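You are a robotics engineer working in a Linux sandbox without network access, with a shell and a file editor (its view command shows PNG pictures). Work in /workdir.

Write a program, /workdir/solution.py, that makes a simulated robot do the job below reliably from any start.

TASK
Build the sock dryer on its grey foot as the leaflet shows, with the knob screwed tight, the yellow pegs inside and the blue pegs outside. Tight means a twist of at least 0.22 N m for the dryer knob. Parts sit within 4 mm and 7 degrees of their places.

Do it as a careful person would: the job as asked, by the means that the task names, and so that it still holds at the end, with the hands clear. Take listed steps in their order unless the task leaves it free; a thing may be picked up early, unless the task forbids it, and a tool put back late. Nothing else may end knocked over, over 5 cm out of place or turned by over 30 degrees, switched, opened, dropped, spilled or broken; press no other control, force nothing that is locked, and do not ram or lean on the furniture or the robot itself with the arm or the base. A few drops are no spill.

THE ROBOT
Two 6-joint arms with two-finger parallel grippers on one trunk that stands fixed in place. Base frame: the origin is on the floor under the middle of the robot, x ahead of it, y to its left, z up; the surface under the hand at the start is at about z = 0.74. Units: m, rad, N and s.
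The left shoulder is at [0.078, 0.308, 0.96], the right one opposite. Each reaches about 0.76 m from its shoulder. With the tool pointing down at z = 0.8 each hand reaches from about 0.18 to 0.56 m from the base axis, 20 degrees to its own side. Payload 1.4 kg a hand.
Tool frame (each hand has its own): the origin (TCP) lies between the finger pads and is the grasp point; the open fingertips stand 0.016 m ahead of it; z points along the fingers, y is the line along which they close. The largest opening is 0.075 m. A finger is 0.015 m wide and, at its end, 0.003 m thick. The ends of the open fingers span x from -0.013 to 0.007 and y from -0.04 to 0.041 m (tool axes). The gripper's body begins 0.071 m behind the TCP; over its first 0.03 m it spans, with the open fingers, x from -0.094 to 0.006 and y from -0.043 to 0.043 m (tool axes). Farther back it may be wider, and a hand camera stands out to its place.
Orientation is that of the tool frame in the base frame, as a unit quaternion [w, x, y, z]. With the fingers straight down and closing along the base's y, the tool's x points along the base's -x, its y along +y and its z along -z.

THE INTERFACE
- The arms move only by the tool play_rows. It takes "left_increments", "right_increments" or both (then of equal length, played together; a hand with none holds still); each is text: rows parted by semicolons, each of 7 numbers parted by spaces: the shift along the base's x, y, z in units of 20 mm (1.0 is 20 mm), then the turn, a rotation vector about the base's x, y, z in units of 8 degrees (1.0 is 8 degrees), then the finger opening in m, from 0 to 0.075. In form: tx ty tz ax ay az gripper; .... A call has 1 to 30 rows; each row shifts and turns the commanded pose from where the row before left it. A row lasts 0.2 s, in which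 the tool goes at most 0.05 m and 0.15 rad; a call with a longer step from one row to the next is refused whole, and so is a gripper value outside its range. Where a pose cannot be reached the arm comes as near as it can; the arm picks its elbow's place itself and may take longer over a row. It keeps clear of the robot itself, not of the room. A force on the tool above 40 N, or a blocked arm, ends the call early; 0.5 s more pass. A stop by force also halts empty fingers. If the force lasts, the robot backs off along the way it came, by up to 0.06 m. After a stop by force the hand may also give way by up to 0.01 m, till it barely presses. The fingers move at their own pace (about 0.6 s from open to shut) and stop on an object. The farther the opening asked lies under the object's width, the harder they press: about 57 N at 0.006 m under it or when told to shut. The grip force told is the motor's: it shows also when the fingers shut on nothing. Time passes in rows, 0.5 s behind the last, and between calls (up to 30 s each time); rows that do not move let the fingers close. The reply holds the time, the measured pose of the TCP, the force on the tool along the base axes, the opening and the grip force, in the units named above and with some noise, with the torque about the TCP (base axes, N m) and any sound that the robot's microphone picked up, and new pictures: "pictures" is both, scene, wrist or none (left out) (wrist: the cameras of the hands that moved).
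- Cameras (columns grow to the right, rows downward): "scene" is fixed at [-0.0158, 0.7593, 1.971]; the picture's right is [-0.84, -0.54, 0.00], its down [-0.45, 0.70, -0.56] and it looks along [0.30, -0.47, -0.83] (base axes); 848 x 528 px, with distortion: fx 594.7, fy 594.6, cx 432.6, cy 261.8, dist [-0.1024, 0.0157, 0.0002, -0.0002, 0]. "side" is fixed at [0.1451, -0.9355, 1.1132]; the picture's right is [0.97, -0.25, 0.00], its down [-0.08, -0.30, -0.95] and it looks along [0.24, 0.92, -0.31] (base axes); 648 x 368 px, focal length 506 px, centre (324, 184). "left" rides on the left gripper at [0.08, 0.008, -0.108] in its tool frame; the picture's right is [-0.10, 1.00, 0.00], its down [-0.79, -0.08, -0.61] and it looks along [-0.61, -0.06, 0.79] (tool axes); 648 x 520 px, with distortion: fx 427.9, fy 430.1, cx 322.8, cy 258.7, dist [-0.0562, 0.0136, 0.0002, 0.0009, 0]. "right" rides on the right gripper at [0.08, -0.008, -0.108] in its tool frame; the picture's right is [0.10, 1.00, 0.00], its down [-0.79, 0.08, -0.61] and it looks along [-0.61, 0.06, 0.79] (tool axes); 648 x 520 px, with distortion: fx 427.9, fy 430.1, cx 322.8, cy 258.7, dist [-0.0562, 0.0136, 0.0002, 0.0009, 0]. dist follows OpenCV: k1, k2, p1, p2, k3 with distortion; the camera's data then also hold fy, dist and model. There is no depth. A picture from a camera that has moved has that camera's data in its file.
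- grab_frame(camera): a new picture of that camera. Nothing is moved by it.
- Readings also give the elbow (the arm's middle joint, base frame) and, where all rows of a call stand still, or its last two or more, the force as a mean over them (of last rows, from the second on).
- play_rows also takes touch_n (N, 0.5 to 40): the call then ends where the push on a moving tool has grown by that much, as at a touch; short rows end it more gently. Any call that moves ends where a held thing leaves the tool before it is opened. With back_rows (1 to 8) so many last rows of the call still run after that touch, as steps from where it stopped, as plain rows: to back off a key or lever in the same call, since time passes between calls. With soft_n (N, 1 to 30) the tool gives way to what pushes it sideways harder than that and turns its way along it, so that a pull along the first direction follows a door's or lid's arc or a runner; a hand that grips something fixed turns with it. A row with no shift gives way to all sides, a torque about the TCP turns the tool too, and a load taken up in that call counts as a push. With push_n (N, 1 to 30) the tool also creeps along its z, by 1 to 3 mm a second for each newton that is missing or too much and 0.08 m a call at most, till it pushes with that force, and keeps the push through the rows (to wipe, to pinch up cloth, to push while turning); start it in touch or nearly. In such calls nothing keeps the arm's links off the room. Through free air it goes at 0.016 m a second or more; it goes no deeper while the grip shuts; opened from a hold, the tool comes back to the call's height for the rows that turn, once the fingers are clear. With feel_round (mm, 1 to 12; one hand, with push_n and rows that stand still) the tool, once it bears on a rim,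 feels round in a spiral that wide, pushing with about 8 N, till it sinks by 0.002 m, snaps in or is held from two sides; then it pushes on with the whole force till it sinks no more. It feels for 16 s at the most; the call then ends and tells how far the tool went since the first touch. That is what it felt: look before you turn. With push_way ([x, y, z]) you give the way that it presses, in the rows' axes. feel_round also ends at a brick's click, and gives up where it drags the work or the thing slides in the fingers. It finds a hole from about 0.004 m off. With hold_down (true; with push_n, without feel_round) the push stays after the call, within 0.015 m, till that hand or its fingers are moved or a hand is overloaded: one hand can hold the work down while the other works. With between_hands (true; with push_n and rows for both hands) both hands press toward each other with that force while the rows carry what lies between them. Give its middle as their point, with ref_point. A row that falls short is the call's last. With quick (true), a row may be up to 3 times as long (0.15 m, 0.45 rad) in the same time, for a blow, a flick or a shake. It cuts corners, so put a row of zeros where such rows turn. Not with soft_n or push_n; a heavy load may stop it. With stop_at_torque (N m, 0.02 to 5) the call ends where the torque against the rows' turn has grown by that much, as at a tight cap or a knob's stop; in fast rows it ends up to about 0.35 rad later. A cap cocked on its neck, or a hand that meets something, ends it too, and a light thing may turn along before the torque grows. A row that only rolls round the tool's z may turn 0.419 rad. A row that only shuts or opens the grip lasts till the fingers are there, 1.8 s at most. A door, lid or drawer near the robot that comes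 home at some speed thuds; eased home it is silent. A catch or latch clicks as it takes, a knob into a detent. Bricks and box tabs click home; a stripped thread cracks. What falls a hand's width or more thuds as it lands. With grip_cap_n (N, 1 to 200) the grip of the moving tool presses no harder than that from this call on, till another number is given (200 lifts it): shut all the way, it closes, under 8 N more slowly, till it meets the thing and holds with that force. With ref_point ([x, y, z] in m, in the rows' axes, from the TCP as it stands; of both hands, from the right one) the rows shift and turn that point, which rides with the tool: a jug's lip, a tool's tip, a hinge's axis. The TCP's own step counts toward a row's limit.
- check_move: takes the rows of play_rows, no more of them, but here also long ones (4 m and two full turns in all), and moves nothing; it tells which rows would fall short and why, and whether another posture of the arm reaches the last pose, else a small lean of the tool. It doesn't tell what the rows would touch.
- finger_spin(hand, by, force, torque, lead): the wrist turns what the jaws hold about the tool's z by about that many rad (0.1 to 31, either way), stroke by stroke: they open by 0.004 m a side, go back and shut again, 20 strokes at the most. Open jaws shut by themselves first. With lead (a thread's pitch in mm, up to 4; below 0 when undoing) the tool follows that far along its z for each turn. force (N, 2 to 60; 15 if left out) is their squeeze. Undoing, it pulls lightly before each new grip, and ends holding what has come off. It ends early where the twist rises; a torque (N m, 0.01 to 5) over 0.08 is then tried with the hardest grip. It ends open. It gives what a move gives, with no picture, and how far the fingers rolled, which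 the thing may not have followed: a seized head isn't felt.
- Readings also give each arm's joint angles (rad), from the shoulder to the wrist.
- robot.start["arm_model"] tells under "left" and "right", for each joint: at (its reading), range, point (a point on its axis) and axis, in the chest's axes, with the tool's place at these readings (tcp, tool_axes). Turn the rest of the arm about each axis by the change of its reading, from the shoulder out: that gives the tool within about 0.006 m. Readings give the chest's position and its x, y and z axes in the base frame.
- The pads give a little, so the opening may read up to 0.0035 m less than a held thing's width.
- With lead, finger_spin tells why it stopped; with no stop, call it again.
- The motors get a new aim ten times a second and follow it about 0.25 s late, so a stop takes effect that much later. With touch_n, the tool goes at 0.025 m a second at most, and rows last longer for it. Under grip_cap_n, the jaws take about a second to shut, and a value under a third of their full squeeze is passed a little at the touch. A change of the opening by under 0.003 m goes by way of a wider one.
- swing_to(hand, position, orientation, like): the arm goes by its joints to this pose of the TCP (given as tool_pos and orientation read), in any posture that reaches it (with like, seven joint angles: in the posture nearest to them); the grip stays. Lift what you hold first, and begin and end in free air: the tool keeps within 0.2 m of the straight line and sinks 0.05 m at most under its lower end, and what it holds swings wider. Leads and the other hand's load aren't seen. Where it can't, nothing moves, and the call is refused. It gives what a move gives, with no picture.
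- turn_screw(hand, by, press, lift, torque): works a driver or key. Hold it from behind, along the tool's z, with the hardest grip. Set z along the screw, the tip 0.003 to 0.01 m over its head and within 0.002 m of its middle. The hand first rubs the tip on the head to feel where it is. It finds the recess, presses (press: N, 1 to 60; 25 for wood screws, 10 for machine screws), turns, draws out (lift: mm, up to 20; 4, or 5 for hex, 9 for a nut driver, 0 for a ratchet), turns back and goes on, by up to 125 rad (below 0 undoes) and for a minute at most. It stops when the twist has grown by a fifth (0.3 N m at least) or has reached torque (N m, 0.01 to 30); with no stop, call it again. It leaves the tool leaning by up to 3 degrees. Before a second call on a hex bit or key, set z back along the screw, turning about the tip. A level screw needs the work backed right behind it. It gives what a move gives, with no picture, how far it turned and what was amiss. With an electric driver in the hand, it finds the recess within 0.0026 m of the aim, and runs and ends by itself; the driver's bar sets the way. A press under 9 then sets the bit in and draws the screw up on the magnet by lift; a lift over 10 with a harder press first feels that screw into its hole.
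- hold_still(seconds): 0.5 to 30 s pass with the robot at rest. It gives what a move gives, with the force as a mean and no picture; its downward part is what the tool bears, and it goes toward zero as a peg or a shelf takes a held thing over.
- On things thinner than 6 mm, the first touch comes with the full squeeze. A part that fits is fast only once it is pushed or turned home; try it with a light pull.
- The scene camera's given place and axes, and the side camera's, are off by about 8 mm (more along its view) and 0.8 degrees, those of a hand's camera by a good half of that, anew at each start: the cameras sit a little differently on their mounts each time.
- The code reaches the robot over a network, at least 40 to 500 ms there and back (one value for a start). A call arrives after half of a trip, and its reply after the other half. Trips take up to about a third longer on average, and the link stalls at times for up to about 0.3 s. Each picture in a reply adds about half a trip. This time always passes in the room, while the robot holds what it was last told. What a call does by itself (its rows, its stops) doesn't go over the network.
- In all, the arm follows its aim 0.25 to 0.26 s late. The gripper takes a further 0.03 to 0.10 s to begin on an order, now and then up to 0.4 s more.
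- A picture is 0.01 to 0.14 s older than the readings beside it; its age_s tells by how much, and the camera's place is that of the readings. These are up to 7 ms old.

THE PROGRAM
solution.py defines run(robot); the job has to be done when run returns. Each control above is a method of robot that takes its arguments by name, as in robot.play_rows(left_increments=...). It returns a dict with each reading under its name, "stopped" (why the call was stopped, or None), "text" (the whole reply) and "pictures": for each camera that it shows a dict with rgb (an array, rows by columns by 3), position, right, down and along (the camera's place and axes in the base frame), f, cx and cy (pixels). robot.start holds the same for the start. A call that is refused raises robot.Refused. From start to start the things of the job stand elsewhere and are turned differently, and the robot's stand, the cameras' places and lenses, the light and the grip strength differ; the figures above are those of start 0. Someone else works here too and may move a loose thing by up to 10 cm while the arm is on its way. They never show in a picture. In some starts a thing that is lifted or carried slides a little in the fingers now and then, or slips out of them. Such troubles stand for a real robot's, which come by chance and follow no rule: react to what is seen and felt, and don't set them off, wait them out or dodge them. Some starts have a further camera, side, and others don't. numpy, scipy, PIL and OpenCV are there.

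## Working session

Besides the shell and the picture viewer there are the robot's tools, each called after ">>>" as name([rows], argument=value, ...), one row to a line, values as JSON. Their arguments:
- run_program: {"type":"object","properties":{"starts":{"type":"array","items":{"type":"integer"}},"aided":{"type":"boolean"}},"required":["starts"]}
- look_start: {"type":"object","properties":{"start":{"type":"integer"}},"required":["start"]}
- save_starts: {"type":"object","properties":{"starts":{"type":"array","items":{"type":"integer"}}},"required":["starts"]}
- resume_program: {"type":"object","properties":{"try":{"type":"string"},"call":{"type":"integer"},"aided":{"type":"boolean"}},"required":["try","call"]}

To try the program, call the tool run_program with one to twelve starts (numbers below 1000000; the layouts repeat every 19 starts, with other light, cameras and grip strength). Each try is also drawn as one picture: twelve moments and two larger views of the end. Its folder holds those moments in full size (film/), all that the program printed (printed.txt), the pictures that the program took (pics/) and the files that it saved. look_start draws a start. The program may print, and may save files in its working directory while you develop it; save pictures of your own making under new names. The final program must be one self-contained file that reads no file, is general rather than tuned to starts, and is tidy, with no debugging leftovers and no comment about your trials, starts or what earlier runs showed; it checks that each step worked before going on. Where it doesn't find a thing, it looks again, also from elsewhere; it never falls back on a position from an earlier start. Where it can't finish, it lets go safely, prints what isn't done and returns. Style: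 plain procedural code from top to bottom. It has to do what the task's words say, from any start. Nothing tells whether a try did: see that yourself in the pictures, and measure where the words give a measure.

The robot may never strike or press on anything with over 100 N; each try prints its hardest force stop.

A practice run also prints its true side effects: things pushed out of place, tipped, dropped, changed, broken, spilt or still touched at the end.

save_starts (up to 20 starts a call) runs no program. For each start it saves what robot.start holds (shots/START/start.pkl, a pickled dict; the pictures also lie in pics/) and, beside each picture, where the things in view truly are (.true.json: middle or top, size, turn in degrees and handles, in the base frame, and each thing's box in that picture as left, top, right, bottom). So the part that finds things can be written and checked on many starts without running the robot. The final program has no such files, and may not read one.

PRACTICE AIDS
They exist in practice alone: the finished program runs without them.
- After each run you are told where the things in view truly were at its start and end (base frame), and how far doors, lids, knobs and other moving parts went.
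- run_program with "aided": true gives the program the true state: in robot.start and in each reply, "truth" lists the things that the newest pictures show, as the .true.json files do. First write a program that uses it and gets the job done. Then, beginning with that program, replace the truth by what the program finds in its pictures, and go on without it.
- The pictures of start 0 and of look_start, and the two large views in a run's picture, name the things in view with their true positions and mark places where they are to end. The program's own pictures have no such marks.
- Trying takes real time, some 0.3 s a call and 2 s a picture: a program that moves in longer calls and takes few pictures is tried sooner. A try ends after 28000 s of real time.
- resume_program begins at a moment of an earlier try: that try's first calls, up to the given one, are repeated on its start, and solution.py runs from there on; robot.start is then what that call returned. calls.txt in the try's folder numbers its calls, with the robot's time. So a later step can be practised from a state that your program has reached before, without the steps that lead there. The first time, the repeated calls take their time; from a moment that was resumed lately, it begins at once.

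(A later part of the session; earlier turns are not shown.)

View /workdir/v/f163.png

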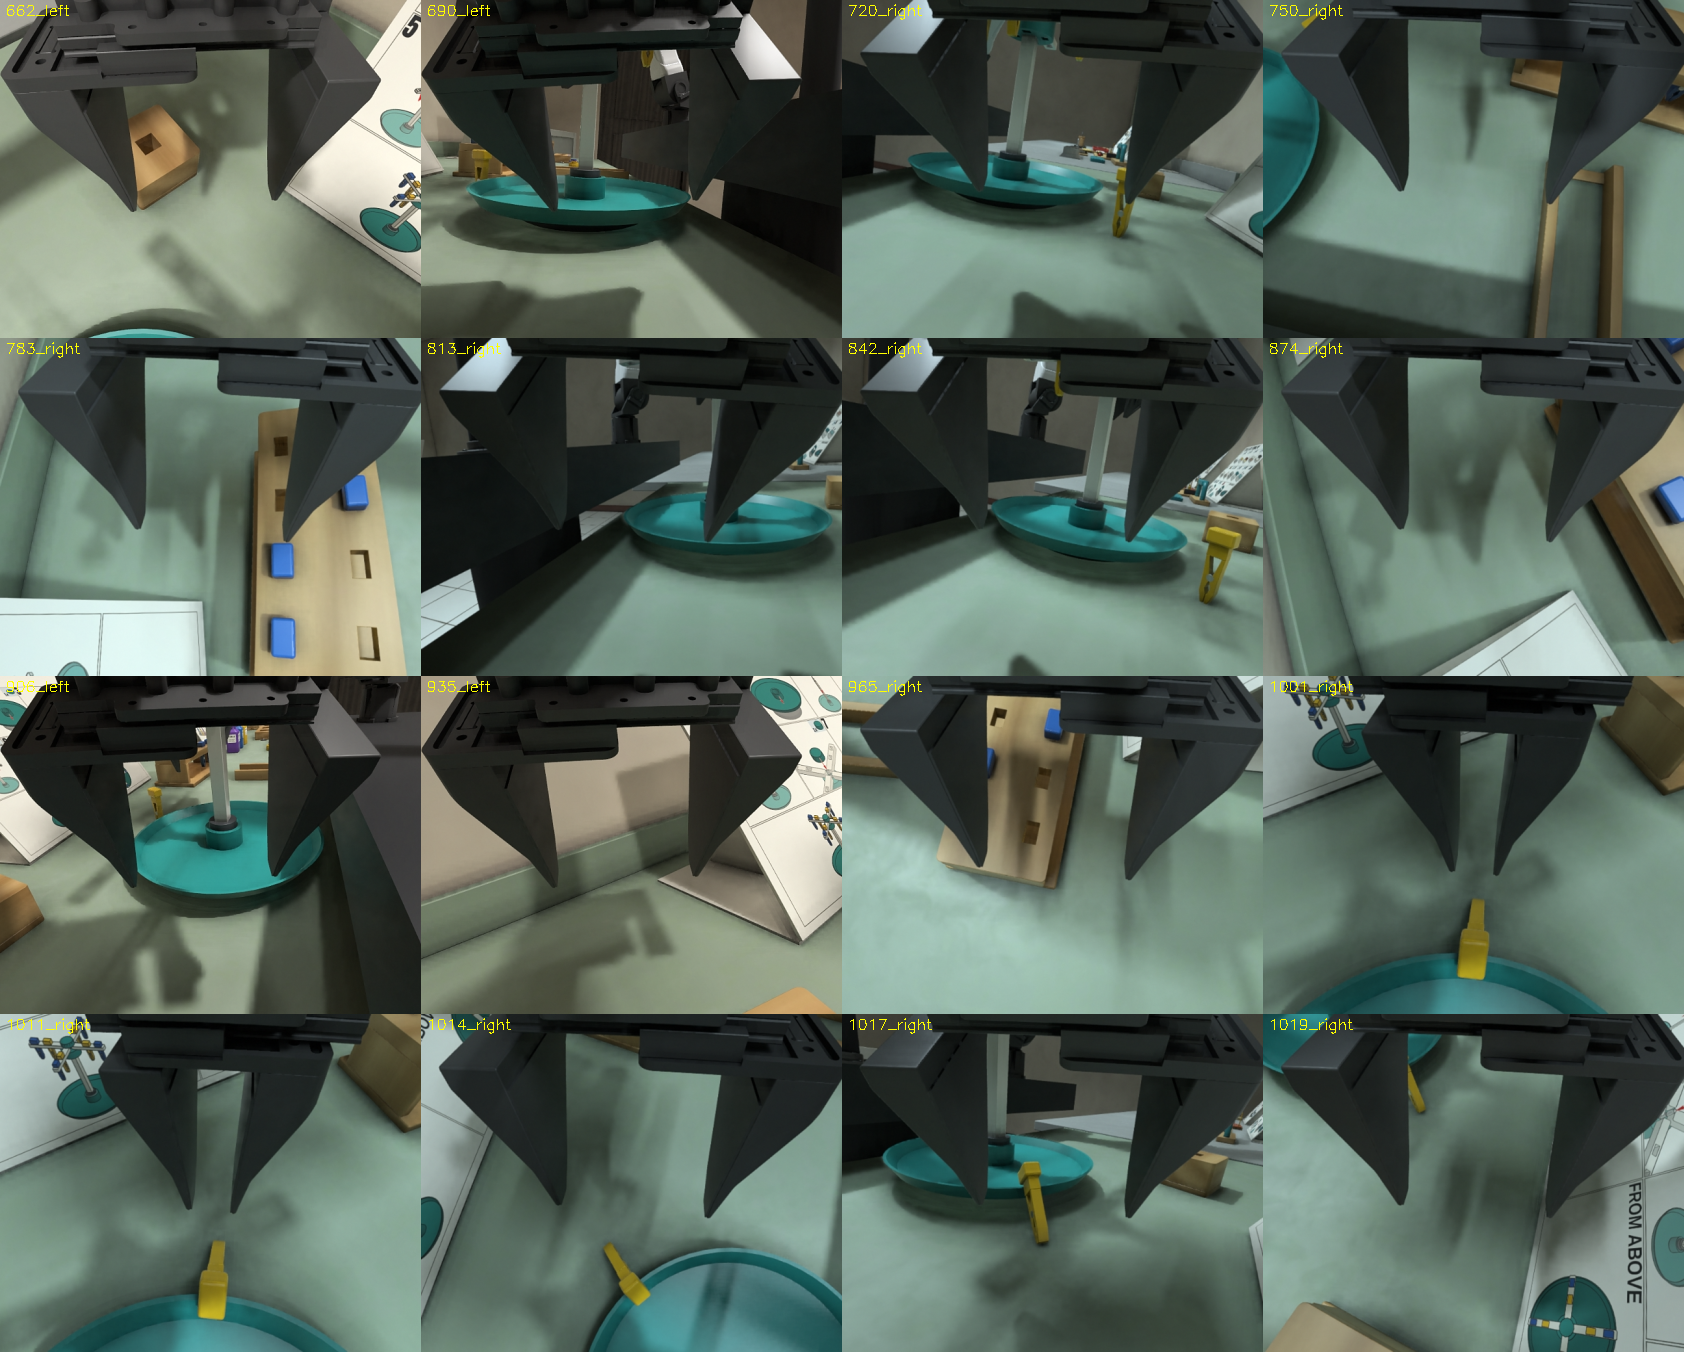

